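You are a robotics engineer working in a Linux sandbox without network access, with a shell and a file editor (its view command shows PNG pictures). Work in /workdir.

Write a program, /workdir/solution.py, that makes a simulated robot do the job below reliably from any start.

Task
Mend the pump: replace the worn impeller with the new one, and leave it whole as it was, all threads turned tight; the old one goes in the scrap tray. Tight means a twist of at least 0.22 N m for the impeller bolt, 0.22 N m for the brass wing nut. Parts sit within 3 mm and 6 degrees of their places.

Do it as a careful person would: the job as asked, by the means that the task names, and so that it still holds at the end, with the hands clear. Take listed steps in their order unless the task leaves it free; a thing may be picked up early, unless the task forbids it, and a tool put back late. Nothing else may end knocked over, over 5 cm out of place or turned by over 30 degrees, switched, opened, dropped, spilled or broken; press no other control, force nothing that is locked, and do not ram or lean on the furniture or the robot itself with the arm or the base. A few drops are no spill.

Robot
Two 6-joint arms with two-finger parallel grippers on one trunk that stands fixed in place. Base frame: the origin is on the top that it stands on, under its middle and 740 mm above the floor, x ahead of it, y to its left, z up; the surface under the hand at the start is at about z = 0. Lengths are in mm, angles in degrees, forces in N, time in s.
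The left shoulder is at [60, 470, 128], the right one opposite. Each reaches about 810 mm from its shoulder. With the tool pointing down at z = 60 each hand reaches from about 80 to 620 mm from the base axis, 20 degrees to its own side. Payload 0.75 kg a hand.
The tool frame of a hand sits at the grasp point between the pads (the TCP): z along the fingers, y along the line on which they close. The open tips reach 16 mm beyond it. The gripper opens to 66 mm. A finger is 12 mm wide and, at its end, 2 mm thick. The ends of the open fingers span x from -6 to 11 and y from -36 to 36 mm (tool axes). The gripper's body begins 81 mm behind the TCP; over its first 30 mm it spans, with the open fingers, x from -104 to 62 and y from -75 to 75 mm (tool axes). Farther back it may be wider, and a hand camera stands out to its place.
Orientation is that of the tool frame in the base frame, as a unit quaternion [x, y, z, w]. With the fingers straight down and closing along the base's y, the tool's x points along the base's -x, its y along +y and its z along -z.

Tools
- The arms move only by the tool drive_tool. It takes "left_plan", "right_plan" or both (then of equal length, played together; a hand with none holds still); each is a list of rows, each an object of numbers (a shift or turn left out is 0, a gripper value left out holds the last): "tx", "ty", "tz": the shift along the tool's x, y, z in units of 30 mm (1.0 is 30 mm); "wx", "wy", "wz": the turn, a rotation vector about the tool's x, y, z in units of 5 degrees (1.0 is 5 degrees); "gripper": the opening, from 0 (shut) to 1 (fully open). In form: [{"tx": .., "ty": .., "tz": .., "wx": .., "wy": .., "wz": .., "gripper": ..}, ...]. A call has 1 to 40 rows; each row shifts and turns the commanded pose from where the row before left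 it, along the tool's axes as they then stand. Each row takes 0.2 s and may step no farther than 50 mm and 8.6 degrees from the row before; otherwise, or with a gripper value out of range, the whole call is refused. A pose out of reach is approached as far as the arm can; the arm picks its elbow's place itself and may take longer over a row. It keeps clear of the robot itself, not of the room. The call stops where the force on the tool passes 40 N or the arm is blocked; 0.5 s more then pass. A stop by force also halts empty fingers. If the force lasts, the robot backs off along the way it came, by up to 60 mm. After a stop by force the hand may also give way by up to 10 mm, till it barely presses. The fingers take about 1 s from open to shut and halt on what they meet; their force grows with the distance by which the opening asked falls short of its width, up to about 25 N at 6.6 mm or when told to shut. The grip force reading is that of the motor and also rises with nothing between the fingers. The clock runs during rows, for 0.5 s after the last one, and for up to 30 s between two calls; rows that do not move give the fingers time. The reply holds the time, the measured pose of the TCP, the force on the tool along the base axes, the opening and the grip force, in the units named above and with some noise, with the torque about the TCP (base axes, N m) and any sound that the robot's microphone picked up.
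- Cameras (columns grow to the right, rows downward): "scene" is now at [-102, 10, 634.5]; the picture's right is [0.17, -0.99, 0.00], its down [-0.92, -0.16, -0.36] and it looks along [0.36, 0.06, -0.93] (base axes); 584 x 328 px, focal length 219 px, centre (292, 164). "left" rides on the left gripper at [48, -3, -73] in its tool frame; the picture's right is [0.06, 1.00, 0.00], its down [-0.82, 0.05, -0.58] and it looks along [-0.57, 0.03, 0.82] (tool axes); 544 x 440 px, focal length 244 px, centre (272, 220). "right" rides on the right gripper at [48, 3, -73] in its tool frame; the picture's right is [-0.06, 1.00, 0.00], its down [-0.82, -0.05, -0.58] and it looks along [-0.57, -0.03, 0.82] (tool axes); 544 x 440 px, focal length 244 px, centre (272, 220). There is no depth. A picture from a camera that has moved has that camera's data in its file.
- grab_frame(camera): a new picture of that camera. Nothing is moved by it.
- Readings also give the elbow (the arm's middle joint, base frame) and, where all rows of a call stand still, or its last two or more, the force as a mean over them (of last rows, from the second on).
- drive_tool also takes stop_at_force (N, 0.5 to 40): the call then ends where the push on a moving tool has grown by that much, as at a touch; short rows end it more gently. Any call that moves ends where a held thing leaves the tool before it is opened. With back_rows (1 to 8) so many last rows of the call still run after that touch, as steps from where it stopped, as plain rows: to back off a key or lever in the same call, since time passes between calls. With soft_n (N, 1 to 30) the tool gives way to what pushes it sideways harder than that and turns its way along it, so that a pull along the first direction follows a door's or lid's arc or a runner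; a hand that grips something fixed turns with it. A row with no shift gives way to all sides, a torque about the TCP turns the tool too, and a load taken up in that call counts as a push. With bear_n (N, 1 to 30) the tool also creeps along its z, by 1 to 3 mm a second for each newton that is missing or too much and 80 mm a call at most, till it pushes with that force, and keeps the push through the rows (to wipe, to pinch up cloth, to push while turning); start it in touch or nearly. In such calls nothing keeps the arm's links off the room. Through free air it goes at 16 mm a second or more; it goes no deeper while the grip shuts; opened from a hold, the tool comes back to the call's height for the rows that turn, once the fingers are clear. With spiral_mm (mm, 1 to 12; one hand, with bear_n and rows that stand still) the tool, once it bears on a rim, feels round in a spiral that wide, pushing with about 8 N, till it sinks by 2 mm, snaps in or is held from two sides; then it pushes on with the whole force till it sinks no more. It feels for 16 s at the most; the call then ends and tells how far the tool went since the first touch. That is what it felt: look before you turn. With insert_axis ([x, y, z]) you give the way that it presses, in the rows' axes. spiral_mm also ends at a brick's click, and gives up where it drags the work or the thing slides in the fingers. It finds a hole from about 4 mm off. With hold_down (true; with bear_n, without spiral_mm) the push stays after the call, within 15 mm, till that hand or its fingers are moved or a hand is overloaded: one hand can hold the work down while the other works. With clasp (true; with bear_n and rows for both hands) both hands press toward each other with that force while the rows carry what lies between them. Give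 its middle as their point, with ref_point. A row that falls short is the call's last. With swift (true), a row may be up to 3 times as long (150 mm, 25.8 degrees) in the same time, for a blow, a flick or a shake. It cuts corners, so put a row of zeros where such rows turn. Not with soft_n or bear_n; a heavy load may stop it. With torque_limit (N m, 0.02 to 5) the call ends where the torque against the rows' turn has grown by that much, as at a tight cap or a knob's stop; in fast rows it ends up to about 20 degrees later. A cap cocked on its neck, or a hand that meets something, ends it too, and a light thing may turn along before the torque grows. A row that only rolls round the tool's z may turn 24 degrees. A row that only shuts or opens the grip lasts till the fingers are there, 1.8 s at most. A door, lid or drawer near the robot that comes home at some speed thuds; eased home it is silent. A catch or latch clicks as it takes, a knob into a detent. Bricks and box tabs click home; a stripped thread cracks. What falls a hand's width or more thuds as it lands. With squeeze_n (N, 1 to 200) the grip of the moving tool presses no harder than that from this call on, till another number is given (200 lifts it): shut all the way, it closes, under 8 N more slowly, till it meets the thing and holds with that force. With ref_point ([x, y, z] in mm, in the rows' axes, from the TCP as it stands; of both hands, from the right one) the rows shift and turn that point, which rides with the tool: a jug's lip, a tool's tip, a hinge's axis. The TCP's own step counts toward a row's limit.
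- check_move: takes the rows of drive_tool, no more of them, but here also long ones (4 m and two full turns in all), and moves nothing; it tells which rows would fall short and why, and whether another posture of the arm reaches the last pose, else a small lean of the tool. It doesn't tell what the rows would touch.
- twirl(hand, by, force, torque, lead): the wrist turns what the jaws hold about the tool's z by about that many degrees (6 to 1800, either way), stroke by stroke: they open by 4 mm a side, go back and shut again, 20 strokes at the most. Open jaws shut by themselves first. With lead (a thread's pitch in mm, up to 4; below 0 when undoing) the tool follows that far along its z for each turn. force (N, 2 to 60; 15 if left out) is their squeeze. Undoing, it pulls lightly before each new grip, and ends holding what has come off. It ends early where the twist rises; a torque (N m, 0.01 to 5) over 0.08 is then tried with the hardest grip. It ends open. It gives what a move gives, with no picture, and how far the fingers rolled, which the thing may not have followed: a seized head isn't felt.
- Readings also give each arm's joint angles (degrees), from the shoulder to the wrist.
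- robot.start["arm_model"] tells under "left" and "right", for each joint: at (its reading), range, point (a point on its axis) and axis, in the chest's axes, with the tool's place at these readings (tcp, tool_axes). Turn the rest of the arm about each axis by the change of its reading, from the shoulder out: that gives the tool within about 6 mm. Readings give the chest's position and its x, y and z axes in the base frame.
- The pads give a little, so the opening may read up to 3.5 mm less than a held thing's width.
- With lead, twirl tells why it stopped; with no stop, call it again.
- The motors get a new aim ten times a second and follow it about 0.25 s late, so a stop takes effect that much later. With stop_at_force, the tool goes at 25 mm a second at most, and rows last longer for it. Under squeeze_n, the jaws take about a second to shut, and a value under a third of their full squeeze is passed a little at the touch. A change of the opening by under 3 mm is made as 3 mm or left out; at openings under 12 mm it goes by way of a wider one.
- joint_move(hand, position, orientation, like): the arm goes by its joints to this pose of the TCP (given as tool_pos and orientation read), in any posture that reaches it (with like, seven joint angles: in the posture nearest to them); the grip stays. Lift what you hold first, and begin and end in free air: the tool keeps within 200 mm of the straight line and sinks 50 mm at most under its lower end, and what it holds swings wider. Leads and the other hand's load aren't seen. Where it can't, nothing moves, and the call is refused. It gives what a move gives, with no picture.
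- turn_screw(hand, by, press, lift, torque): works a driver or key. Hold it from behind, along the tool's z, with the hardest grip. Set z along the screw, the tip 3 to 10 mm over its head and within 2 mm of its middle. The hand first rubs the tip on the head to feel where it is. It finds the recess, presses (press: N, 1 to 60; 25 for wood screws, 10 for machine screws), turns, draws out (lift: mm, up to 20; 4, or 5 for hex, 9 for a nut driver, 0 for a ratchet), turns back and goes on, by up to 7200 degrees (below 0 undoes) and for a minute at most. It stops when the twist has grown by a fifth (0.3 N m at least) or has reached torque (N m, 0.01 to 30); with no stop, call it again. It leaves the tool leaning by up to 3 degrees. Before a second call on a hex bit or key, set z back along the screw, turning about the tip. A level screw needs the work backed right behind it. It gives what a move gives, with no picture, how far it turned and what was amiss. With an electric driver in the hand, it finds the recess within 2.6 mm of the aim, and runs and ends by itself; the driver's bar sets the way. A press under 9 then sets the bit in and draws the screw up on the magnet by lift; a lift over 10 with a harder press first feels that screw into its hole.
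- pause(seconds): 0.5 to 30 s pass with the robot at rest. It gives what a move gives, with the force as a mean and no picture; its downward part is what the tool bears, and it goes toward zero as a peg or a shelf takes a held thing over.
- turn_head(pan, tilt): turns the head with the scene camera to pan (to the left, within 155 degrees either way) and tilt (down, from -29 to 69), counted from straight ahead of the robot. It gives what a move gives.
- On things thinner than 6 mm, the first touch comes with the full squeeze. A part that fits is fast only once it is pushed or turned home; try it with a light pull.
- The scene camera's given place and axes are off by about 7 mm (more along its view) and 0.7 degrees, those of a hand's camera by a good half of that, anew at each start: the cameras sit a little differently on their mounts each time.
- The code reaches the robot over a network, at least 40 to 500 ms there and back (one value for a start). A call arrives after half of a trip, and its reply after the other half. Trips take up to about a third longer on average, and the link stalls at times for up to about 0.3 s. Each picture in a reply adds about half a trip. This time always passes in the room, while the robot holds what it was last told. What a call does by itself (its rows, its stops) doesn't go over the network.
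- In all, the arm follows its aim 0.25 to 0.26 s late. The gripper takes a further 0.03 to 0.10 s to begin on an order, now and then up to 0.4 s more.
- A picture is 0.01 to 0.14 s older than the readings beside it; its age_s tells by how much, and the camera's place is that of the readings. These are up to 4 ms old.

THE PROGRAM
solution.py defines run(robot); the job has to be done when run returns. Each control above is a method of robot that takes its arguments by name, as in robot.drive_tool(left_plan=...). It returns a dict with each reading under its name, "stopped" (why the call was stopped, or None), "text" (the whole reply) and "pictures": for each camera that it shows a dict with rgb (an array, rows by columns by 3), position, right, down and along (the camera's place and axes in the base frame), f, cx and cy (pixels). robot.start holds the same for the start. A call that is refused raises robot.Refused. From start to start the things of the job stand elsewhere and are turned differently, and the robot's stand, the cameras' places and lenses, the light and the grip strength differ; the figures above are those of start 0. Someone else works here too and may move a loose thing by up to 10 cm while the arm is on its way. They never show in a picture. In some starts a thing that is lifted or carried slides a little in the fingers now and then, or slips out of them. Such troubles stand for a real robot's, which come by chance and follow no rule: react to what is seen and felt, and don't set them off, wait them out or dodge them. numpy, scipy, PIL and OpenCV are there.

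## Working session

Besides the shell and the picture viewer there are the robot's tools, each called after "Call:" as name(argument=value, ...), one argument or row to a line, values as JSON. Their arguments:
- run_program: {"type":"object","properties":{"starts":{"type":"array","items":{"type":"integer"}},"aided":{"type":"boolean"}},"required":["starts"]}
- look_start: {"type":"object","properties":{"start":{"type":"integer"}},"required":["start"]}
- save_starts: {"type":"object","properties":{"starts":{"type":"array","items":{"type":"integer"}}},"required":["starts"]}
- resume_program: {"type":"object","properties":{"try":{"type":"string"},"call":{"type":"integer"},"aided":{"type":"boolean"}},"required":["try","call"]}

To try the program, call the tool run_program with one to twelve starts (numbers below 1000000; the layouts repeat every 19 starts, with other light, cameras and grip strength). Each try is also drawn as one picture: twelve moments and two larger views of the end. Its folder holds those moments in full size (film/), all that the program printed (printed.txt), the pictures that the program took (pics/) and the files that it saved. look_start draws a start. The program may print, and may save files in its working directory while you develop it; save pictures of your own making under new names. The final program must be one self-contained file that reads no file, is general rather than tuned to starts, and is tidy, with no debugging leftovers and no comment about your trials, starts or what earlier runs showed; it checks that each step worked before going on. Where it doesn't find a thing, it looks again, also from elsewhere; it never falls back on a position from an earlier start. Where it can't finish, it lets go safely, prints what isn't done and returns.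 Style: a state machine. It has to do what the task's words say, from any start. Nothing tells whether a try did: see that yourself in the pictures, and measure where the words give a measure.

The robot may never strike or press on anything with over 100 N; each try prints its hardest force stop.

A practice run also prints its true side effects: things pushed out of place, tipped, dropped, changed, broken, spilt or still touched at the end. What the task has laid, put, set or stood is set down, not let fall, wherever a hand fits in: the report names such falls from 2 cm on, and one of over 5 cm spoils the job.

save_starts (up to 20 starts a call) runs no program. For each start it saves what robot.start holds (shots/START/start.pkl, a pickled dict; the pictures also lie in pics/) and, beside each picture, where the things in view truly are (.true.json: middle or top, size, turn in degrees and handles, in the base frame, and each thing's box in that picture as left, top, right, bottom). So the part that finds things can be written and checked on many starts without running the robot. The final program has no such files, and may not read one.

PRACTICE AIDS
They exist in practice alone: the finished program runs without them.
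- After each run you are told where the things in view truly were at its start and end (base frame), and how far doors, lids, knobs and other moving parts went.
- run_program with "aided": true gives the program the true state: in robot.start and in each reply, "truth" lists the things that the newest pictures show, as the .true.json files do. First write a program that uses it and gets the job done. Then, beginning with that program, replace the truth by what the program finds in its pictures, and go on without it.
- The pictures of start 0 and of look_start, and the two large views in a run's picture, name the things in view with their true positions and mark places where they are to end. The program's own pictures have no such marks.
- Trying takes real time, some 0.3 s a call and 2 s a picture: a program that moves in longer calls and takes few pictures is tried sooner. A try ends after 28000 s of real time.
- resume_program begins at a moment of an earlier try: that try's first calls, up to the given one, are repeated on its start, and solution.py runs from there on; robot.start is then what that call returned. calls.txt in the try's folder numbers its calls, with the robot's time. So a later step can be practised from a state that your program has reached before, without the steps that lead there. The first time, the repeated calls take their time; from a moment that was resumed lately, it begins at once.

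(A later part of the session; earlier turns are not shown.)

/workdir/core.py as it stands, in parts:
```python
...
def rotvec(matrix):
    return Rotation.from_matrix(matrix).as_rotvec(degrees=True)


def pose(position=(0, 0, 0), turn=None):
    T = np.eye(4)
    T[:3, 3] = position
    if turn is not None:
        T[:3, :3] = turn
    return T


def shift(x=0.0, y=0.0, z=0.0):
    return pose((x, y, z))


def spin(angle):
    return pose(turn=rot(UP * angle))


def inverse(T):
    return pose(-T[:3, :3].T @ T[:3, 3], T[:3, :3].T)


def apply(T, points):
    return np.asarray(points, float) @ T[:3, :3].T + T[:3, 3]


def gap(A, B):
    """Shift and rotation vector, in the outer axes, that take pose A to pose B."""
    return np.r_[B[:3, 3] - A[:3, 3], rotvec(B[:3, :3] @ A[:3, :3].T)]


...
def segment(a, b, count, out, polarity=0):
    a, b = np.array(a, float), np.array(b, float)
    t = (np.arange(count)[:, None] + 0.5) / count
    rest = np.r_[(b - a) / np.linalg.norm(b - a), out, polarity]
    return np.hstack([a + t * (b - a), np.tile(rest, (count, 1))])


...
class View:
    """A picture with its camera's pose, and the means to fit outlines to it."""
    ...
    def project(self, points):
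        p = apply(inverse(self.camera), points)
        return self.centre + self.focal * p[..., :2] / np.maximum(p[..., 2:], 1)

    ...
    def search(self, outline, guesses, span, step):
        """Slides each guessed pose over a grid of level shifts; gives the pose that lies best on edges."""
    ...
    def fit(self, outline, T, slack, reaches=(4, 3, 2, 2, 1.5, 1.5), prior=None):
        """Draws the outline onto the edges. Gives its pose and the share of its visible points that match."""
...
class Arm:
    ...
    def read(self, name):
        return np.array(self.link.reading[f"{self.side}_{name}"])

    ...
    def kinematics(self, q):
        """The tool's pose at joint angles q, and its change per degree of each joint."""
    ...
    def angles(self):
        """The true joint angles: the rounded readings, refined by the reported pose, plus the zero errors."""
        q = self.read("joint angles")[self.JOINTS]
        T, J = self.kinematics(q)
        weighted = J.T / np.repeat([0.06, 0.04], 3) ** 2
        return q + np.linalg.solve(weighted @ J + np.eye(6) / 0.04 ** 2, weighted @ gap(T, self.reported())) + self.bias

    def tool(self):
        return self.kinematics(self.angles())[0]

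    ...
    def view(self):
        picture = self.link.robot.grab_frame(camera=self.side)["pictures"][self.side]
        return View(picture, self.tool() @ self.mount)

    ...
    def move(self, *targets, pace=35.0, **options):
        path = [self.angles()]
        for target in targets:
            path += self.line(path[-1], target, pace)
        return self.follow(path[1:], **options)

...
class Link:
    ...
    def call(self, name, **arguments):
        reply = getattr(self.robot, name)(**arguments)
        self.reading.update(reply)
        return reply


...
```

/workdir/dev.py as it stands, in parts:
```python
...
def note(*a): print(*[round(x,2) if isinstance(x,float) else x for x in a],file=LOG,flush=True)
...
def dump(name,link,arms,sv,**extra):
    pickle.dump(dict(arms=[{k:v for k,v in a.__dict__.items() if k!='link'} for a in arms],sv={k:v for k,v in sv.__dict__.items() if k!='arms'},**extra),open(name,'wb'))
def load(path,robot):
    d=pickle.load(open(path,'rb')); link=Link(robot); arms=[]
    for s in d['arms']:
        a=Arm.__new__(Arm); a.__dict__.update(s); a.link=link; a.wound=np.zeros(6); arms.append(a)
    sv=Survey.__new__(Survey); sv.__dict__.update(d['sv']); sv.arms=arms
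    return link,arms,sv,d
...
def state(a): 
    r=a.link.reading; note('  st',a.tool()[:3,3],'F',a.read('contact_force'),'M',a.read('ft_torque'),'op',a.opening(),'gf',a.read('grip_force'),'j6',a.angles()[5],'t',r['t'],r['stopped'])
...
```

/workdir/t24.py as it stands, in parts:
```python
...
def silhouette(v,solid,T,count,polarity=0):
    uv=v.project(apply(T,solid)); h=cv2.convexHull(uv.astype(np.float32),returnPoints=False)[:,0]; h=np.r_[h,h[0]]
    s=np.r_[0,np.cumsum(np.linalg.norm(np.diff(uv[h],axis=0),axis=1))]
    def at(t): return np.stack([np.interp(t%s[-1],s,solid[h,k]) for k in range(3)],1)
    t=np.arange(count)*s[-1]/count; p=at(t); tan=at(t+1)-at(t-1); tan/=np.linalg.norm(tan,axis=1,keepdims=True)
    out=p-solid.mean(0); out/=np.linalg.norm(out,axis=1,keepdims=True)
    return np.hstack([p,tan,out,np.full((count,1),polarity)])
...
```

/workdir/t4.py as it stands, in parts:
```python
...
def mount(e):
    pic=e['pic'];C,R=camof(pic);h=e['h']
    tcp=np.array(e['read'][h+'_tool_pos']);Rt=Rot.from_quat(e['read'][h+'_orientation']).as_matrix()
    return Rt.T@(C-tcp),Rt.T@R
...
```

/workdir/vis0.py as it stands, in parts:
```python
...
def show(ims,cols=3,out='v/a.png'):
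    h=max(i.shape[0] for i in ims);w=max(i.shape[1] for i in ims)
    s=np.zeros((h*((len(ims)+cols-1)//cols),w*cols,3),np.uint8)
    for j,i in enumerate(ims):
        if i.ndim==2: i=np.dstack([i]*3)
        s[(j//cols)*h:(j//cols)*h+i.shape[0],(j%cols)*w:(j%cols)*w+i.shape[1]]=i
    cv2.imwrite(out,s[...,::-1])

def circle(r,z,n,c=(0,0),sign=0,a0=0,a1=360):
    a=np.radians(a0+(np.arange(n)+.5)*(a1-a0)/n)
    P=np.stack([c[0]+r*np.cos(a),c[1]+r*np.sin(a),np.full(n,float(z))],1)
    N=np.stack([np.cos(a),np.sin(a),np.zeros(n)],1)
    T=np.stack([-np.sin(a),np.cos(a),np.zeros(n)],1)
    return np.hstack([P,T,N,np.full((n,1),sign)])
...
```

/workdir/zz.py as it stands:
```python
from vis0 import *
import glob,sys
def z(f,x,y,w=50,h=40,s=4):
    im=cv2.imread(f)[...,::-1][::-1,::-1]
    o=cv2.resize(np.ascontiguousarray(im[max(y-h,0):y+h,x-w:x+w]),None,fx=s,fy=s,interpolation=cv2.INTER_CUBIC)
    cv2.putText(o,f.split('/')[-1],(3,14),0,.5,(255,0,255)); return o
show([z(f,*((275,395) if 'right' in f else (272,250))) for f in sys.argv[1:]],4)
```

View /workdir/v/a.png

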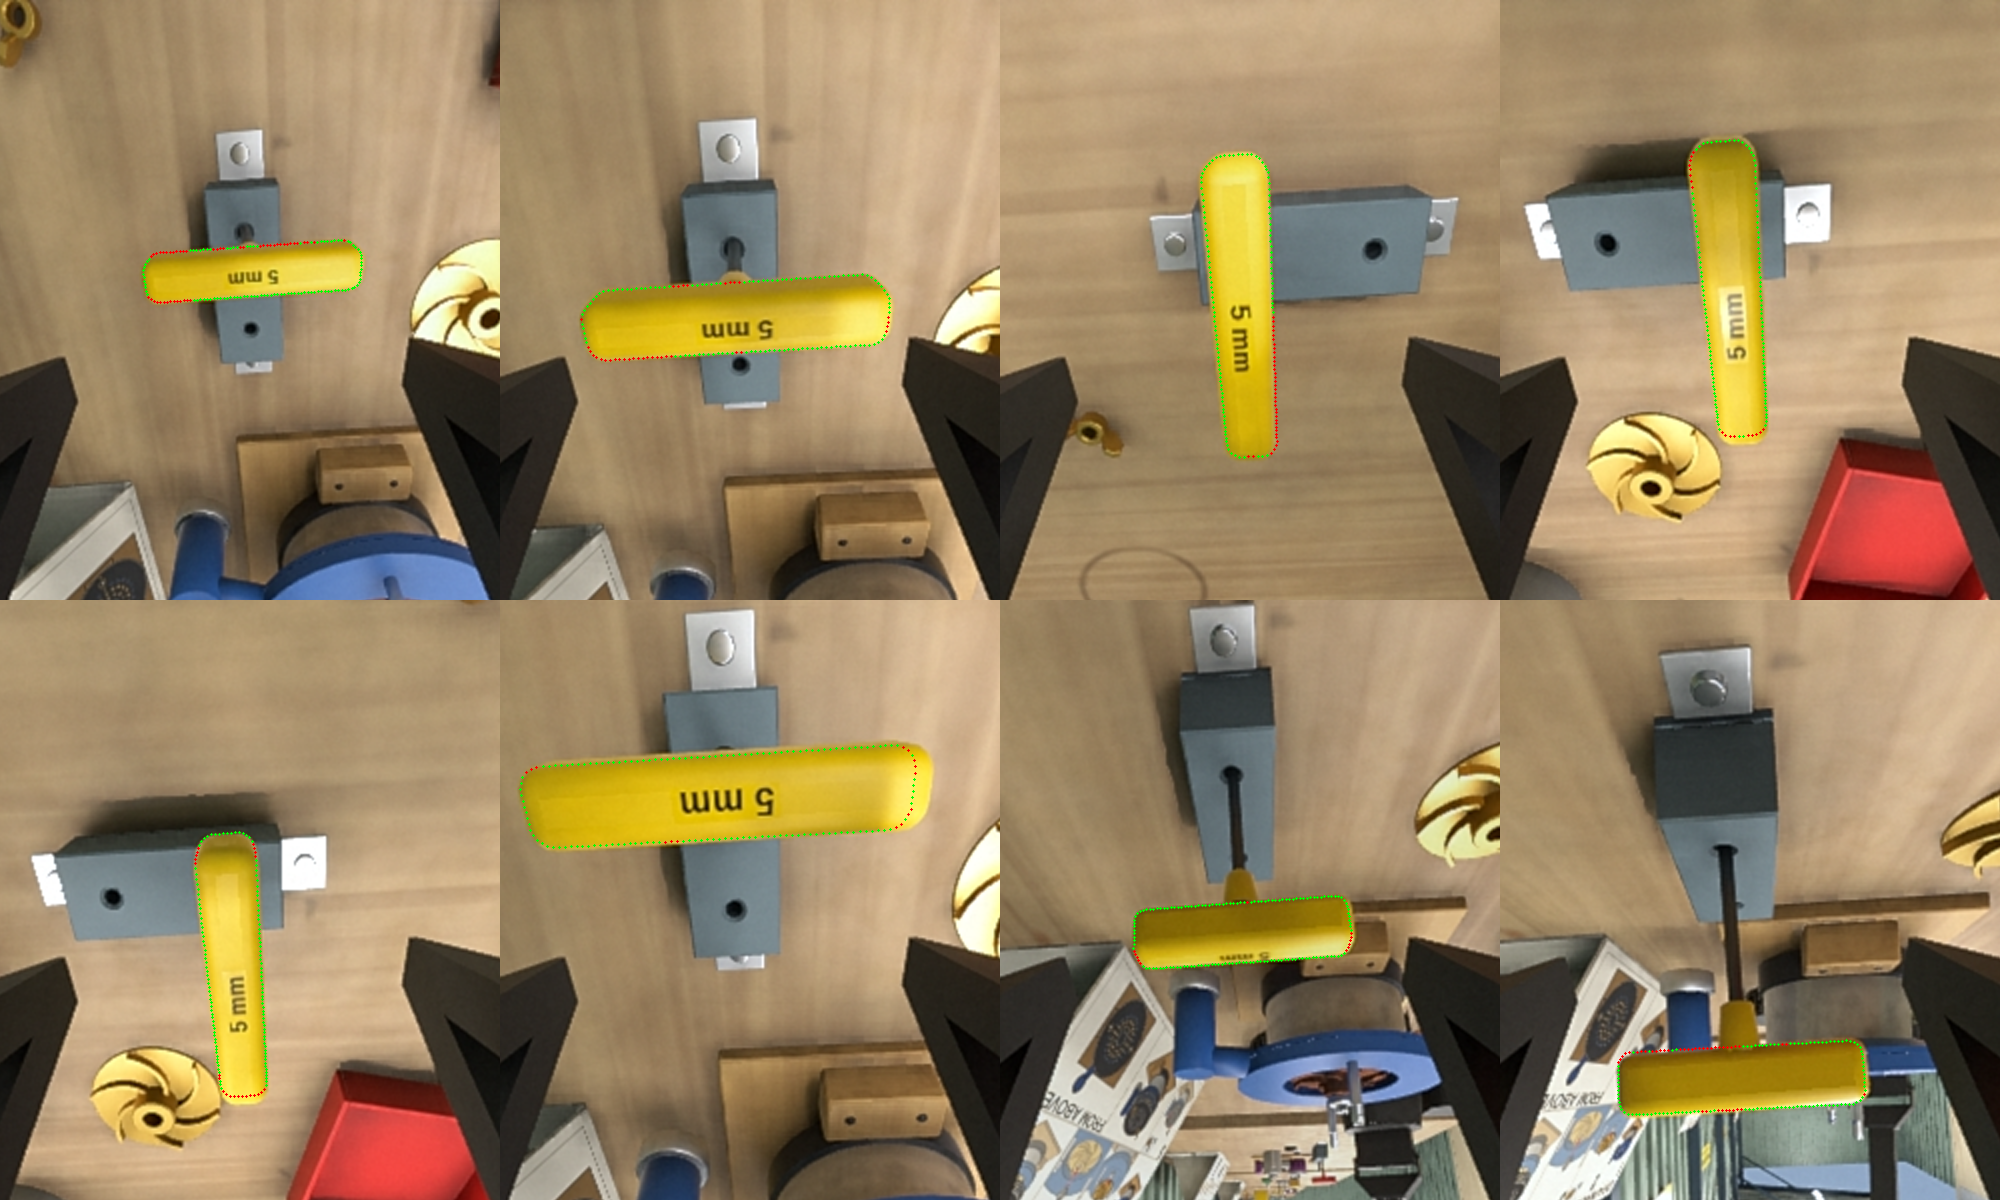

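```bash
cd /workdir && cat > t25.py <<'EOF'
from dev import *
import vis0
def V(s): return View(dict(rgb=s[0],f=s[2],cx=s[3][0],cy=s[3][1]),s[1])
def top(v,c,half=12,res=.06):
    g=np.arange(-half,half,res); X,Y=np.meshgrid(-g,-g,indexing='ij')
    uv=v.project(np.stack([c[0]+X,c[1]+Y,c[2]+0*X],-1)).astype(np.float32)-.5
    return cv2.remap(v.rgb,uv,None,cv2.INTER_CUBIC)
H=np.vstack([circle(84,0,120),circle(46.4,0,80)])
if __name__=='__main__':
  d=pickle.load(open('runs/012_start14/state.pkl','rb')); ims=[]
  print(len(d['shots']),[type(x) for x in d['shots'][0]])
  S=d['shots']+pickle.load(open('runs/015_start14/state.pkl','rb'))['shots'][6:9]
  for s in S:
    v=V(s) if len(s)==5 else View(s[0],s[1]); P=d['sv']['pump']@shift(z=-34); T=v.search(H,[P],6,.5); T,sh=v.fit(H,T,[5,5,2,.5,.5,.5]); print(sh,T[:3,3],v.camera[:3,3]-T[:3,3])
    im=top(v,apply(T,[0,0,23])); cv2.circle(im,(200,200),83,(0,255,0)); cv2.circle(im,(200,200),48,(255,0,0)); ims.append(im)
  vis0.show(ims,4)
EOF
OMP_NUM_THREADS=1 python t25.py
```

```text
7 [<class 'dict'>, <class 'numpy.ndarray'>, <class 'numpy.ndarray'>, <class 'list'>]
0.785 [192.55  52.25 107.33] [ -5.96 106.75 199.66]
0.8045977011494253 [193.57  53.   108.38] [ -7.45  47.28 157.52]
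0.8285714285714286 [193.08  51.06 108.08] [-49.53  -5.94 146.91]
0.8160919540229885 [194.06  50.27 108.12] [  4.52 -48.16 148.95]
0.8187134502923976 [193.92  50.5  108.33] [  3.32 -48.23 116.67]
0.9752066115702479 [190.86  51.98 105.  ] [  35.38 -225.2   226.04]
0.9905660377358491 [190.07  51.85 106.42] [  37.55 -227.37  230.18]
0.76 [192.74  50.96 106.74] [ -5.91 153.46 115.94]
0.89 [191.61  51.01 106.73] [-22.24 -73.96 179.36]
0.75 [192.65  50.79 106.77] [ -6.2  154.01 116.33]
```

View /workdir/v/a.png

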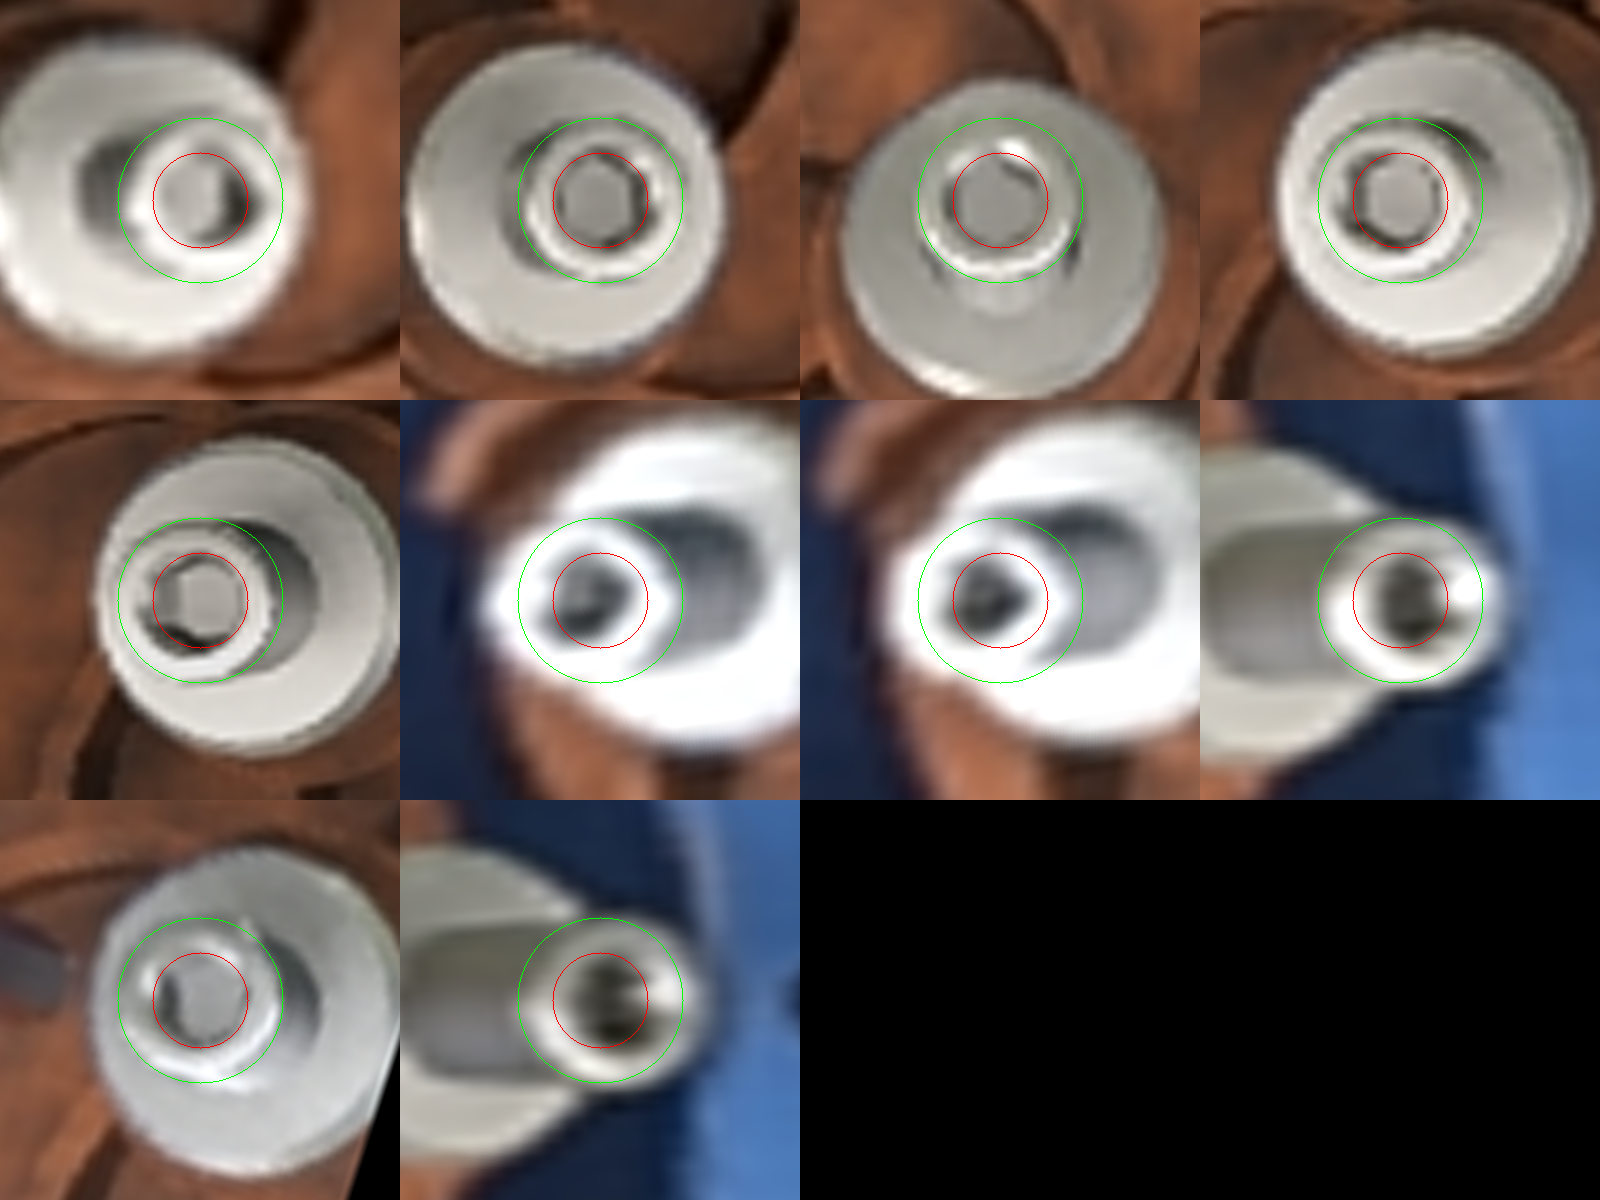

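```bash
cd /workdir
cat > solution.py <<'EOF'
import sys; sys.path.insert(0,'/workdir')
from dev import *
SHAFT=np.vstack([segment((0,s*2.89,30),(0,s*2.89,2),14,(0,s,0),1) for s in (1,-1)]+[segment((-2.5,-1.2,0),(-2.5,1.2,0),8,(0,0,-1),1)])
COLLAR=circle(10,-6,60,polarity=-1)
def run(robot):
    link,(L,R),sv,d=load('/workdir/runs/016_start14/state.pkl',robot); a=R; rel=d['rel']; c=d['c']; length=np.linalg.norm(rel[:3,3])
    def at(p,yaw): return pose(p)@spin(yaw)@inverse(rel)
    def tip(): return (a.tool()@rel)[:3,3]-c
    def down(mm,n,rest=0,**o):
        dv=a.tool()[:3,:3].T@[0,0,-mm/30/n]
        link.call('drive_tool',right_plan=[dict(zip(('tx','ty','tz'),map(float,dv)))]*n+[{}]*rest,**o); a.wound[1]=np.sign(mm)
    def measure():
        nonlocal rel
        a.move(at(c+[0,0,45],76),at([250,-200,170],20),rest=1)
        v=a.view(); K=a.tool()@rel; T=v.search(SHAFT,[K],7,.4); T,s=v.fit(SHAFT,T,[5,5,.05,1,1,.05])
        cam=a.mount[:3,3]; ray=(inverse(a.tool())@T)[:3,3]-cam; ray/=np.linalg.norm(ray)
        b=cam@ray; p=cam+ray*(-b+np.sqrt(b*b-cam@cam+length**2))
        z=-p/length; x=np.cross([0,1,0],z); x/=np.linalg.norm(x); rel=pose(p,np.array([x,np.cross(z,x),z]).T); note('tip',s,p)
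        a.move(at(c+[0,0,45],76))
    for trial in range(10):
        measure(); yaw=90
        a.move(at(c+[0,0,14],yaw)); a.move(at(c+[0,0,12],yaw),rest=1)
        v=a.view(); T=v.search(COLLAR,[pose(c)],4,.4); T,s=v.fit(COLLAR,T,[5,5,.05,.05,.05,.05]); c=T[:3,3]; note('bolt',s,c)
        for k in range(40):
            t=tip()
            if np.linalg.norm(t[:2]-[0,-.1*t[2]])<.35+.15*max(t[2]-3,0) and t[2]>1.5:
                down(2,1); t1=tip()
                if t1[2]<1.5: break
            else:
                h=np.clip(t[2],3.5,7); a.move(at(c+[0,-.1*h,h],yaw))
        note('trial',trial,k,t,t1)
        for j in range(4):
            z=tip()[2]; down(2,2,1); note('   ',tip(),a.read('contact_force'),a.read('ft_torque'))
            if z-tip()[2]<.3: break
        v=robot.grab_frame(camera='left'); a.view()
        a.move(shift(z=20)@a.tool(),pace=6)
    dump('state.pkl',link,[L,R],sv,rel=rel,c=c)
EOF
```

```text
(no output)
```

Call:
resume_program(
  try="015_start14",
  call=312,
)

```text
start 14: the program ran to its end; ended at 987 s after 484 calls; force stops 0; side effects: pump key is still touched; picture: runs/024_start14/film.png
truly, at the start (base frame, mm): new impeller middle [122.0, -127.0, 10.0], turned -100.0 degrees; pump strainer middle [190.0, 50.0, 134.0], turned -90.0 degrees; brass wing nut middle [190.0, 112.0, 154.0], turned -90.0 degrees; brass wing nut middle [190.0, -12.0, 154.0], turned -90.0 degrees; worn impeller middle [190.0, 50.0, 108.0], turned -90.0 degrees; scrap tray top [63.0, -282.0, 4.0], turned 75.0 degrees; yellow hex key middle [259.0, -186.0, 62.0], turned 0.0 degrees; leaflet middle [446.0, 203.0, 133.0], turned -88.0 degrees; scrap tray middle [63.0, -282.0, 15.0], turned -105.0 degrees
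truly, at the end (base frame, mm): new impeller middle [122.0, -127.0, 10.0], turned -100.0 degrees; pump strainer middle [185.0, 257.0, 26.0], turned -90.0 degrees; impeller bolt middle [190.0, 50.0, 120.0], turned -90.0 degrees; brass wing nut middle [58.0, 232.0, 12.0], turned -148.0 degrees; brass wing nut middle [354.0, -276.0, 12.0], turned -113.0 degrees; worn impeller middle [190.0, 50.0, 108.0], turned -90.0 degrees; scrap tray top [63.0, -282.0, 4.0], turned 75.0 degrees; yellow hex key middle [190.0, 56.0, 192.0], turned 90.0 degrees; leaflet middle [446.0, 203.0, 133.0], turned -88.0 degrees; scrap tray middle [63.0, -282.0, 15.0], turned -105.0 degrees
```

```bash
cd /workdir && cat runs/024_start14/log.txt; python zz.py $(ls runs/024_start14/pics/*.png | tail -40 | awk 'NR%4==3||NR%4==0')
```

```text
tip 0.86 [49.29  2.37 96.28]
bolt 0.93 [191.19  50.52 129.65]
trial 0 33 [-0.3  -0.59  4.85] [-1.05 -1.33  1.05]
    [-0.8  -0.89  0.82] [1.1 5.1 5.5] [-0.32 -0.01 -0.01]
tip 0.94 [49.55  1.77 96.15]
bolt 0.92 [191.23  49.63 129.65]
trial 1 39 [ 0.42 -0.22  7.47] [ 0.21 -0.48  7.26]
    [ 0.44 -0.07  5.58] [1.5 6.7 6.1] [-0.32  0.03  0.01]
    [ 0.16 -1.03  1.58] [1.9 8.1 5.2] [-0.34  0.   -0.01]
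    [0.3  0.78 1.02] [ 4.2 11.8 13.1] [-0.46  0.23  0.05]
    [0.68 1.72 0.92] [ 4.1 13.4 13.5] [-0.42  0.21  0.03]
tip 1.0 [51.54  1.77 95.1 ]
bolt 0.88 [191.8   50.46 129.66]
trial 2 39 [0.81 0.76 7.37] [0.72 1.35 8.29]
    [-1.58 -2.38  3.43] [2.1 5.1 7. ] [-0.28  0.    0.02]
    [-1.77 -2.04  2.63] [1.7 4.3 5.8] [-0.31  0.03  0.06]
    [-1.53 -0.67  0.93] [ 3.2  9.4 12.2] [-0.53  0.03  0.04]
    [-1.51  0.27  0.96] [ 4.6 13.4 13.5] [-0.47  0.05 -0.01]
tip 0.67 [52.58  1.07 94.54]
bolt 0.89 [191.79  50.36 129.66]
trial 3 39 [0.32 1.08 6.84] [0.32 1.08 6.84]
    [-0.38 -0.57  7.17] [1.5 8.1 0.1] [-0.35 -0.01  0.04]
tip 0.69 [54.74 -0.57 93.31]
bolt 0.91 [191.49  50.24 129.66]
trial 4 39 [0.   1.31 5.76] [0.   1.31 5.76]
    [-0.32 -2.17  5.35] [-0.5 -0.1 22.3] [-0.06  0.11  0.08]
tip 0.94 [48.91 -1.1  96.49]
bolt 0.9 [191.61  50.47 129.66]
trial 5 39 [0.83 1.95 7.99] [0.83 1.95 7.99]
    [0.21 1.96 7.89] [-0.3  0.6 34.9] [-0.04 -0.04  0.  ]
tip 0.56 [43.99 -0.5  98.84]
bolt 0.93 [191.78  50.27 129.66]
trial 6 25 [ 0.37 -0.22  4.76] [ 1.18  2.36 -2.25]
    [ 1.37  2.71 -2.26] [ 3.7 10.6 18.6] [-0.54  0.09  0.02]
tip 0.14 [ 37.63   0.96 101.42]
bolt 0.88 [191.91  50.24 129.66]
trial 7 39 [ 1.67 -0.42  3.07] [0.61 1.26 3.98]
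    [-2.06 -0.4  -1.03] [ 3.5 15.5  8.8] [-0.02 -0.04  0.01]
    [-2.22 -0.46 -2.66] [ 5.6 17.9 12.1] [-0.13  0.06  0.04]
    [-2.15 -0.46 -2.63] [ 3.5 10.1  7.6] [-0.09  0.07  0.02]
tip 0.36 [ 34.15   1.36 102.64]
bolt 0.65 [192.    50.36 129.66]
trial 8 39 [-0.14 -1.73  4.49] [-0.13  0.33  5.73]
    [ 0.07 -0.96  8.42] [ 0.7 -1.4 -2.8] [-0.17  0.03  0.02]
tip 0.33 [ 34.59  -0.99 102.5 ]
bolt 0.67 [192.18  50.14 129.66]
trial 9 32 [-0.06 -0.09  1.76] [ 0.22 -0.01 -2.18]
    [ 0.15  0.15 -2.66] [ 1.9  6.9 10. ] [-0.45  0.05 -0.02]
    [-0.02  1.01 -3.44] [1.  5.4 6.5] [-0.21  0.02 -0.02]
    [-0.19  1.88 -6.12] [2.5 8.9 7. ] [-0.02  0.   -0.02]
    [-0.13  1.96 -9.91] [ 2.5 12.   6.9] [ 0.01  0.04 -0.03]
```

View /workdir/v/a.png

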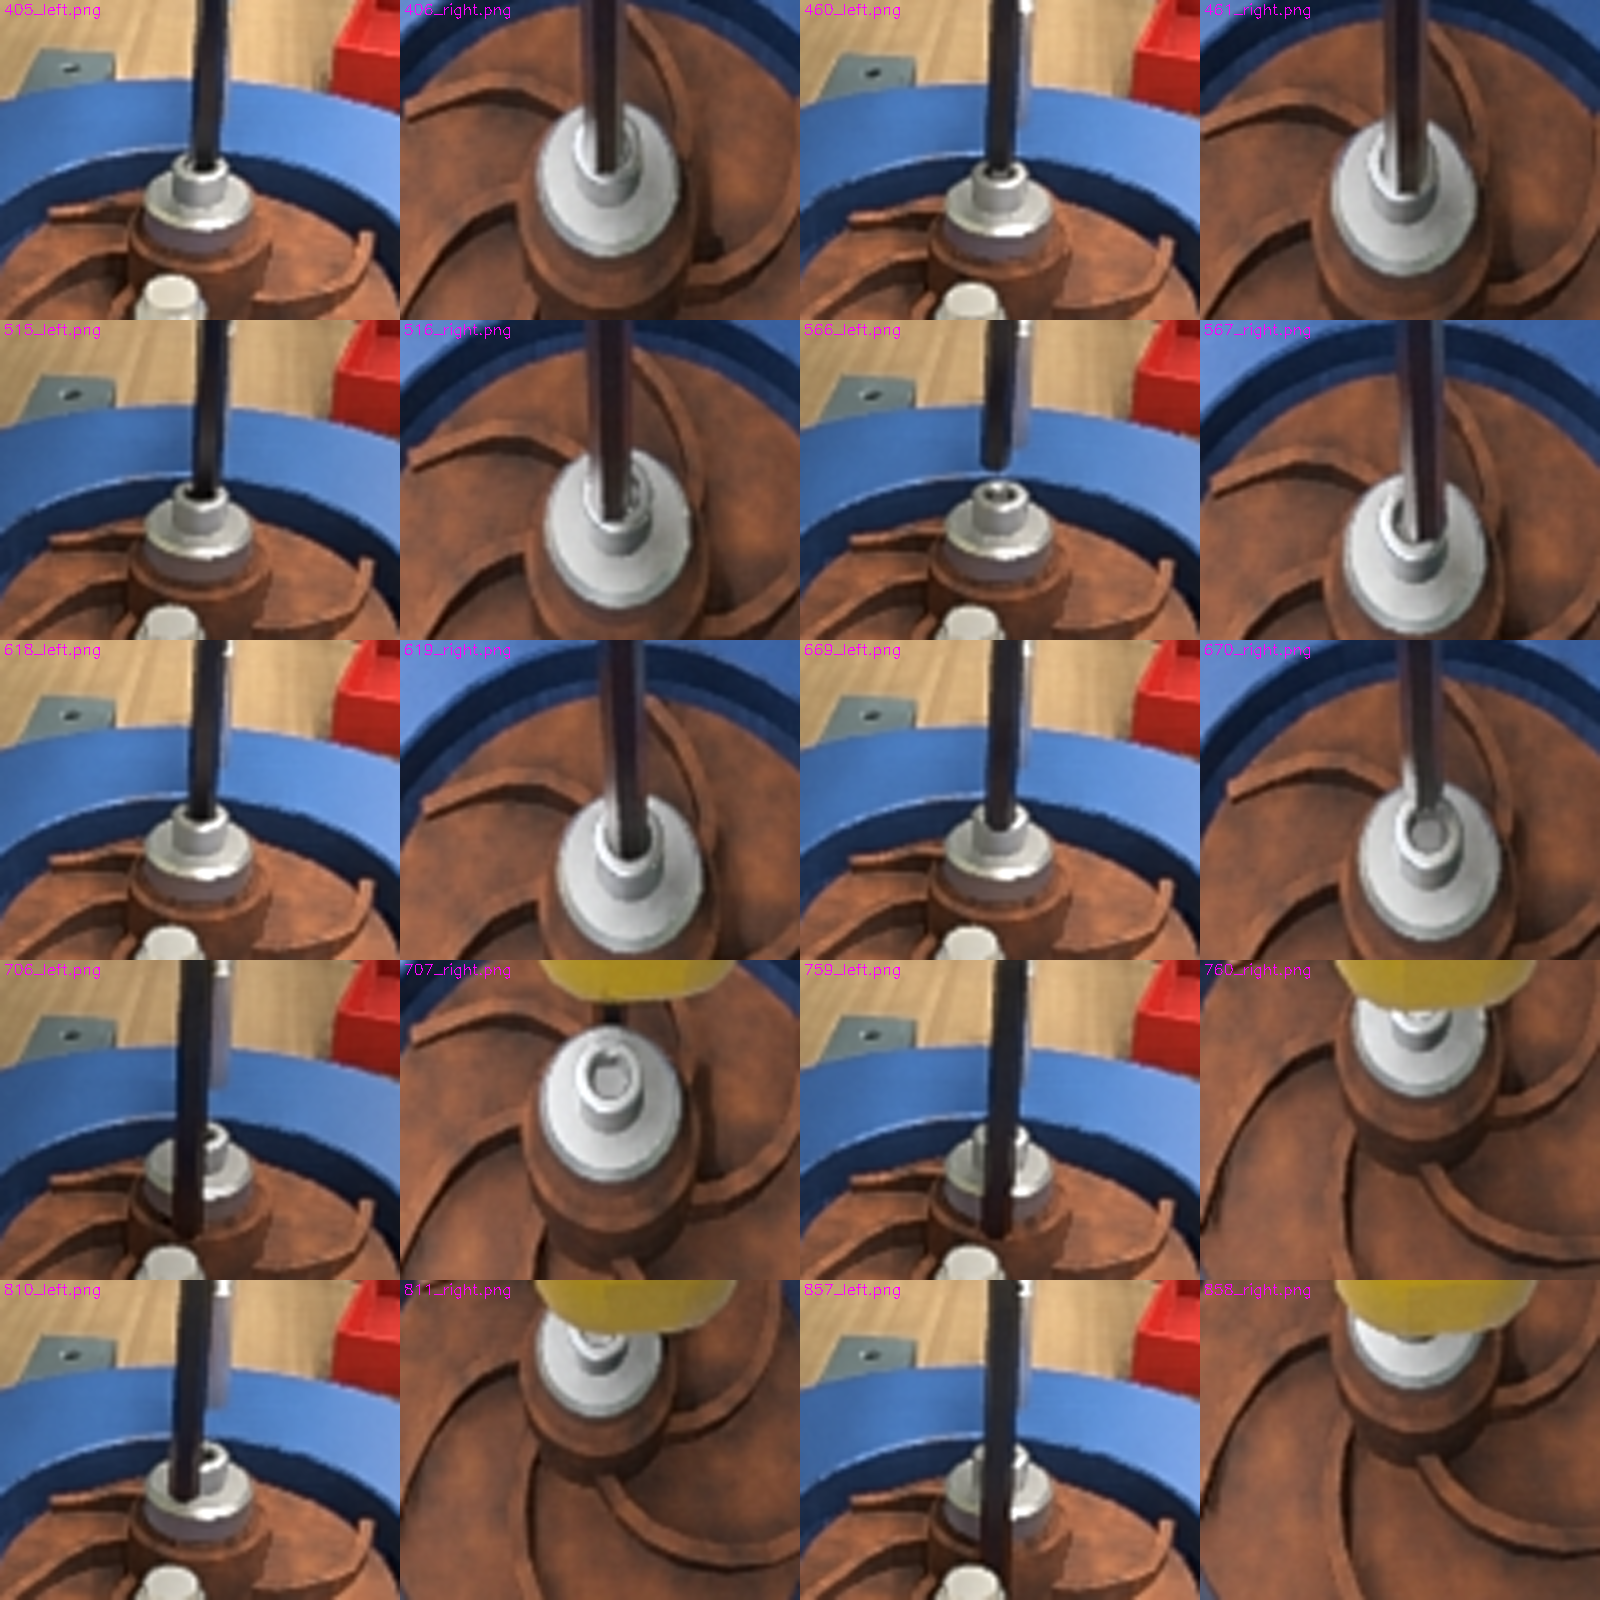

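```bash
cd /workdir && cat > t26.py <<'EOF'
from dev import *
log=pickle.load(open('runs/017_start14/log.pkl','rb'))
link,(L,R),sv,d=load('/workdir/runs/015_start14/state.pkl',type('r',(),{'start':{}})())
aim=np.array([l[1] for l in log]);q=np.array([l[2] for l in log]);w=np.array([l[4] for l in log]); dq=np.array([l[5] for l in log])
e=aim-q; X=np.c_[e,np.ones(len(e))]
for name,sl in (('slow',slice(1,55)),('rand',slice(55,None)),('all',slice(1,None))):
    B=np.linalg.lstsq(X[sl],w[sl],rcond=None)[0]; print(name); print(B.T); print('sd',w[sl].std(0),'res',(w[sl]-X[sl]@B).std(0))
J=R.kinematics(q.mean(0))[1]; Jm=np.r_[np.degrees(J[:3])/1000,J[3:]]; print(np.linalg.inv(Jm).T)
print(q.mean(0))
EOF
python t26.py
```

```text
slow
[[  9.5   -2.1    3.51   1.17   5.89  -1.82  -3.81]
 [ 26.33  -8.49  19.39  -4.4   26.36 -12.26 -16.06]
 [ 16.73  -1.75  15.61  -2.93  17.96  -7.33  -8.86]
 [ -0.56  -0.02  -0.32   0.19  -0.18   0.41   0.13]
 [ -0.05  -0.01   0.06   0.    -0.01  -0.09  -0.01]
 [  0.14   0.01   0.01   0.08  -0.01  -0.01  -0.01]]
sd [1.62 6.47 4.73 0.21 0.07 0.03] res [1.13 4.19 3.13 0.19 0.06 0.02]
rand
[[ -0.78  -2.1    3.53  -0.61   6.12   1.73  -2.81]
 [-15.01  -8.84  15.7   -5.33  27.46   8.15 -10.49]
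 [-10.06  -1.54  11.32  -3.02  17.17   4.96  -4.45]
 [  0.52   0.06   0.04  -0.09   0.02  -0.25  -0.03]
 [ -0.13  -0.03   0.    -0.13  -0.    -0.01  -0.02]
 [  0.01   0.    -0.     0.01  -0.02   0.06   0.  ]]
sd [ 2.57 10.51  5.99  0.22  0.09  0.04] res [1.45 5.2  3.42 0.2  0.08 0.03]
all
[[  0.65  -1.94   3.54   0.09   5.92   1.21  -2.8 ]
 [-10.02  -8.07  15.6   -3.63  25.22   3.96 -10.37]
 [ -6.83  -1.07  11.53  -2.12  16.16   2.94  -4.3 ]
 [  0.28   0.01  -0.01  -0.15   0.03  -0.21  -0.05]
 [ -0.1   -0.01   0.01  -0.05  -0.03  -0.01  -0.01]
 [  0.04   0.01  -0.     0.05  -0.03   0.04   0.  ]]
sd [2.17 8.83 5.45 0.22 0.08 0.03] res [1.36 5.07 3.47 0.21 0.08 0.03]
[[-2.12  1.08 -1.67  0.89  0.58 -2.14]
 [ 0.53  4.28 -6.64 -0.22  2.36  0.53]
 [ 0.    0.89 -4.78  0.    3.89 -0.02]
 [-0.1  -0.85  1.59  0.27 -1.71 -0.04]
 [-0.39  0.21 -0.41  1.07  0.43 -0.19]
 [-0.18 -0.    0.01  0.5  -0.01 -1.19]]
[75.88 20.81 57.79 -0.29 77.18  1.75]
```

```bash
cd /workdir && cat > solution.py <<'EOF'
import sys; sys.path.insert(0,'/workdir')
from dev import *
def run(robot):
    link,(L,R),sv,d=load('/workdir/runs/015_start14/state.pkl',robot); a=R
    a.move(shift(z=70)@a.tool())
    for k in range(2): link.call('pause',seconds=30); note(a.angles(),a.read('contact_force'),a.read('ft_torque'))
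    def go(s,n=1,rest=0):
        q=a.angles(); T=a.tool()
        row=dict(zip(("tx","ty","tz","wx","wy","wz"),map(float,np.r_[s[:3,3]/30,rotvec(s[:3,:3])/5])))
        link.call('drive_tool',right_plan=[row]*n+[{}]*rest)
        note(a.angles()-q,gap(T,a.tool())[:3],a.read('contact_force'),a.read('ft_torque'))
    def joint(j,x):
        q=a.angles(); return inverse(a.kinematics(q)[0])@a.kinematics(q+np.eye(6)[j]*x)[0]
    def cart(v): return pose(a.tool()[:3,:3].T@v)
    for name,s in (('roll1',spin(1)),('j1 .1',joint(0,.1)),('j5 .15',joint(4,.15)),('j2 .2',joint(1,.2)),('z -1.5',cart([0,0,-1.5])),('rad 1',cart([.24,.97,0]))):
        note(name)
        for k in range(10): go(s)
        link.call('pause',seconds=20); note(' pause',a.read('contact_force'))
EOF
```

```text
(no output)
```

Call:
resume_program(
  try="015_start14",
  call=312,
)

```text
start 14: the program ran to its end; ended at 730 s after 69 calls; force stops 0; side effects: pump key is still touched; picture: runs/025_start14/film.png
truly, at the start (base frame, mm): new impeller middle [122.0, -127.0, 10.0], turned -100.0 degrees; pump strainer middle [190.0, 50.0, 134.0], turned -90.0 degrees; brass wing nut middle [190.0, 112.0, 154.0], turned -90.0 degrees; brass wing nut middle [190.0, -12.0, 154.0], turned -90.0 degrees; worn impeller middle [190.0, 50.0, 108.0], turned -90.0 degrees; scrap tray top [63.0, -282.0, 4.0], turned 75.0 degrees; yellow hex key middle [259.0, -186.0, 62.0], turned 0.0 degrees; leaflet middle [446.0, 203.0, 133.0], turned -88.0 degrees; scrap tray middle [63.0, -282.0, 15.0], turned -105.0 degrees
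truly, at the end (base frame, mm): new impeller middle [122.0, -127.0, 10.0], turned -100.0 degrees; pump strainer middle [185.0, 257.0, 26.0], turned -90.0 degrees; impeller bolt middle [190.0, 50.0, 120.0], turned -90.0 degrees; brass wing nut middle [58.0, 232.0, 12.0], turned -148.0 degrees; brass wing nut middle [354.0, -276.0, 12.0], turned -113.0 degrees; worn impeller middle [190.0, 50.0, 108.0], turned -90.0 degrees; scrap tray top [63.0, -282.0, 4.0], turned 75.0 degrees; yellow hex key middle [181.0, 67.0, 221.0], turned 68.0 degrees; leaflet middle [446.0, 203.0, 133.0], turned -88.0 degrees
```

```bash
cd /workdir && cat runs/025_start14/log.txt
```

```text
[75.54 20.89 50.25  0.13 80.61 -0.09] [-0.5 -2.5 -0.4] [-0.05  0.03 -0.03]
[75.53 21.05 50.2   0.13 80.55 -0.09] [-1.2 -0.6 -0.2] [-0.03 -0.01  0.01]
roll1
[ 0.01 -0.01  0.03 -0.11 -0.04  0.95] [ 0.31 -0.01 -0.07] [ 3.1 10.6  7.8] [-0.27  0.13  0.07]
[ 0.01 -0.05  0.08 -0.09 -0.07  1.01] [ 0.2  -0.11  0.07] [2.6 9.2 7.8] [-0.27  0.12  0.06]
[ 0.02  0.03 -0.   -0.1  -0.01  1.06] [ 0.19  0.09 -0.21] [3.3 9.8 8.1] [-0.3   0.12  0.06]
[ 0.02 -0.01  0.13  0.31 -0.07  0.67] [-1.2   0.32 -0.69] [1.9 5.4 4.4] [-0.06 -0.04 -0.02]
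[ 0.   -0.    0.39 -0.06 -0.2   1.18] [ 0.2   0.   -2.22] [ 4.9 13.4  9.9] [-0.29  0.14  0.07]
[ 0.01  0.    0.06 -0.1   0.05  1.02] [ 0.19 -0.31 -0.52] [-1.7 -6.3 -4.8] [0.29 0.   0.02]
[ 0.    0.01 -0.06 -0.09  0.14  1.  ] [ 0.19 -0.37  0.1 ] [-1.9 -7.1 -6.4] [ 0.27 -0.02  0.06]
[ 0.03 -0.    0.3  -0.09 -0.48  1.12] [ 0.3   0.99 -1.2 ] [ 3.5 13.9  8.5] [-0.26  0.11  0.07]
[-0.02  0.01  0.01  0.01  0.16  1.05] [ 0.01 -0.48 -0.39] [ 0.2 -3.8 -4.4] [ 0.27 -0.01  0.08]
[ 0.   -0.03  0.1   0.02 -0.17  0.88] [-0.01  0.3  -0.11] [ 1.5  2.5 -1. ] [ 0.21 -0.11  0.05]
 pause [-0.9 -0.5 -1.5]
j1 .1
[0. 0. 0. 0. 0. 0.] [0. 0. 0.] [ 0.2 -1.6 -1.4] [ 0.08 -0.05  0.06]
[ 0.2  -0.03 -0.11 -0.03  0.31  0.32] [-1.97 -0.4   0.48] [ -3.  -14.5 -12.1] [ 0.25 -0.04  0.04]
[ 0.1   0.05 -0.05 -0.04  0.04  0.1 ] [-0.72  0.3  -0.2 ] [ -1.3 -15.2 -10.9] [0.26 0.02 0.08]
[ 0.03 -0.06  0.03  0.07 -0.32 -0.29] [-0.3   0.86  0.87] [2.  7.5 5.6] [-0.34  0.01 -0.07]
[ 0.    0.02 -0.02 -0.   -0.09 -0.03] [0.08 0.37 0.08] [3.1 9.9 7.4] [-0.24  0.08 -0.02]
[ 0.01 -0.02  0.06  0.   -0.03  0.  ] [-0.1  -0.02 -0.11] [2.3 7.4 4.9] [-0.2   0.02 -0.02]
[ 0.12  0.01  0.03 -0.01 -0.06  0.01] [-1.   0.4 -0.2] [0.7 1.6 0.2] [0.11 0.01 0.  ]
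[ 0.2  -0.02 -0.03  0.02  0.04  0.02] [-1.91  0.3   0.32] [ -2.4 -11.5  -9. ] [0.24 0.02 0.03]
[ 0.01  0.01 -0.06 -0.01  0.04  0.05] [-0.01  0.02  0.21] [ -2.3 -10.2  -9.1] [ 0.27 -0.05  0.05]
[-0.02  0.02 -0.03  0.38  0.11 -0.2 ] [-1.11  0.05 -0.23] [ -3.3 -13.7 -10.6] [ 0.28 -0.11 -0.03]
 pause [-0.2  0.1 -0.5]
j5 .15
[ 0.06 -0.02  0.03 -0.18 -0.07  0.01] [0.1  0.12 0.11] [ 3.9 11.2  7.8] [-0.26  0.12  0.05]
[ 0.03 -0.01  0.05  0.04 -0.02  0.02] [-0.4   0.06 -0.23] [ 2.9 10.1  8.3] [-0.26  0.16  0.07]
[ 0.   -0.01 -0.18  0.03  0.61 -0.04] [-0.51 -1.57  0.27] [ -4.  -18.6 -13.3] [ 0.23 -0.14 -0.01]
[ 0.02  0.03 -0.09  0.    0.08  0.01] [-0.19 -0.    0.21] [-1.  -3.7 -2.9] [-0.06 -0.04  0.01]
[ 0.   -0.    0.03  0.   -0.05  0.  ] [ 0.    0.11 -0.1 ] [2.7 9.7 7.9] [-0.3   0.03 -0.05]
[-0.01  0.01  0.    0.03  0.47  0.03] [-0.39 -1.37 -0.82] [ -3.9 -14.4 -11.1] [ 0.23 -0.14 -0.01]
[ 0.01 -0.01 -0.01  0.    0.    0.  ] [-0.1 -0.   0.1] [ 0.3 -0.7 -0.7] [ 0.04 -0.11  0.01]
[ 0.01  0.    0.01 -0.02 -0.    0.01] [-0.02  0.01 -0.1 ] [ 2.5 11.1  8.6] [-0.32 -0.01 -0.02]
[-0.    0.01 -0.01  0.05  0.49 -0.02] [-0.5  -1.4  -0.84] [ -4.1 -14.5 -11.2] [ 0.24 -0.19 -0.05]
[ 0.    0.01 -0.02  0.   -0.01  0.  ] [-0.    0.08  0.09] [ -2.6 -13.5 -10. ] [ 0.22 -0.11  0.01]
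 pause [-0.7 -2.6 -1.3]
j2 .2
[-0.02  0.    0.02  0.09  0.1  -0.  ] [-0.2  -0.28 -0.29] [ -3.1 -10.5  -7.5] [ 0.23 -0.15 -0.02]
[ 0.01  0.05  0.19 -0.   -0.25  0.  ] [ 0.07  0.68 -1.37] [3.  8.6 9.1] [-0.33 -0.03 -0.04]
[ 0.03  0.02  0.22  0.   -0.2   0.01] [-0.19  0.41 -1.29] [1.5 8.1 8.4] [-0.26 -0.03 -0.04]
[-0.02  0.09  0.05  0.03  0.2  -0.05] [-0.01 -0.43 -1.49] [ -3.7 -14.8  -8.9] [ 0.27 -0.08  0.02]
[ 0.03  0.12 -0.06  0.    0.06  0.01] [-0.19  0.31 -0.81] [-1.2 -5.8 -0.7] [-0.15  0.01  0.03]
[ 0.   -0.02  0.06  0.   -0.34  0.  ] [0.19 0.88 0.32] [0.1 2.4 5.6] [-0.15  0.01  0.  ]
[-0.01  0.27 -0.01 -0.    0.02 -0.01] [ 0.3   0.71 -2.53] [-1.5 -2.4  1.9] [-0.2  -0.01 -0.04]
[-0.    0.29  0.02 -0.    0.02  0.03] [ 0.21  0.73 -2.92] [ -2.5 -10.   -4.1] [ 0.08 -0.09  0.01]
[ 0.02  0.33 -0.06 -0.    0.04 -0.01] [-0.01  0.95 -2.84] [-1.2 -8.9 -4.2] [-0.02 -0.06  0.  ]
[-0.01  0.04  0.01  0.04 -0.13 -0.03] [ 0.08  0.49 -0.28] [-1.1 -1.2  4.3] [-0.33  0.01 -0.01]
 pause [ -1.6 -10.1  -4.1]
z -1.5
[-0.01  0.02  0.01  0.05 -0.01 -0.01] [-0.1   0.1  -0.19] [1.4 8.1 8.6] [-0.32 -0.03 -0.01]
[-0.01  0.03  0.35 -0.   -0.33 -0.  ] [ 0.2   0.51 -2.01] [0.7 9.2 8. ] [-0.3  -0.01 -0.03]
[-0.02  0.01  0.75  0.03 -0.36 -0.05] [ 0.09 -0.16 -4.52] [ 2.6 11.7  7.8] [-0.28  0.03  0.  ]
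[ 0.02 -0.03  0.62  0.   -0.42  0.04] [-0.19  0.18 -3.11] [ 2.2 13.2  9.1] [-0.3   0.08 -0.01]
[ 0.   -0.    0.58 -0.   -0.49  0.  ] [ 0.1   0.47 -3.03] [ 3.3 13.1  8.7] [-0.28  0.   -0.02]
[ 0.03 -0.01  0.41  0.   -0.39  0.01] [-0.19  0.5  -2.  ] [ 3.1 14.4  8.6] [-0.26  0.05 -0.01]
[-0.01 -0.    0.48 -0.04 -0.35 -0.01] [ 0.3  0.1 -2.6] [ 4.2 14.9  8.7] [-0.3   0.01  0.  ]
[-0.02 -0.02  0.57  0.04 -0.31  0.03] [ 0.   -0.21 -3.03] [ 4.2 16.8  8.5] [-0.31  0.05  0.01]
[ 0.01 -0.02  0.53  0.   -0.36  0.  ] [-0.09  0.02 -2.72] [ 4.3 17.3  8.6] [-0.28  0.05  0.01]
[ 0.02 -0.01  0.42 -0.   -0.39 -0.07] [-0.11  0.41 -2.09] [ 4.7 18.   9.1] [-0.33  0.06  0.04]
 pause [0.9 6.1 1. ]
rad 1
[ 0.   -0.   -0.03  0.   -0.01  0.  ] [-0.    0.08  0.19] [ -3.2 -10.3  -9.3] [ 0.17 -0.12  0.  ]
[ 0.01 -0.03  0.   -0.04 -0.    0.  ] [ 0.01 -0.08  0.31] [-1.8 -9.  -8.4] [ 0.13 -0.08 -0.01]
[-0.02  0.06 -0.9  -0.01  0.3   0.09] [0.48 0.96 4.84] [ -4.6 -17.8 -11.3] [ 0.24 -0.1   0.02]
[ 0.   -0.05 -0.18  0.04  0.02 -0.02] [-0.1   0.23  1.63] [ -5.2 -18.9 -11.4] [ 0.23 -0.12  0.  ]
[-0.01  0.04 -0.11 -0.    0.07 -0.  ] [0.09 0.08 0.21] [ -5.1 -19.8 -10.5] [ 0.15 -0.08 -0.03]
[ 0.    0.16 -0.48 -0.04  0.12 -0.  ] [0.31 0.93 1.43] [ -5.6 -20.6 -11.1] [ 0.26 -0.14 -0.02]
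[-0.01  0.25 -0.35 -0.    0.09 -0.  ] [ 0.29  0.99 -0.21] [ -4.8 -21.1 -12.1] [ 0.3  -0.08  0.01]
[-0.01  0.22 -0.31 -0.    0.15 -0.  ] [ 0.21  0.66 -0.27] [ -5.7 -21.1 -12.5] [ 0.24 -0.12 -0.02]
[-0.    0.34 -0.56  0.    0.21  0.05] [0.29 1.22 0.16] [ -5.9 -20.5 -11.9] [ 0.26 -0.11 -0.03]
[-0.01  0.22 -0.21 -0.    0.02 -0.  ] [ 0.3   0.84 -0.8 ] [ -4.8 -21.3 -12.1] [ 0.19 -0.05 -0.02]
 pause [-1.6 -5.3 -3.2]
```

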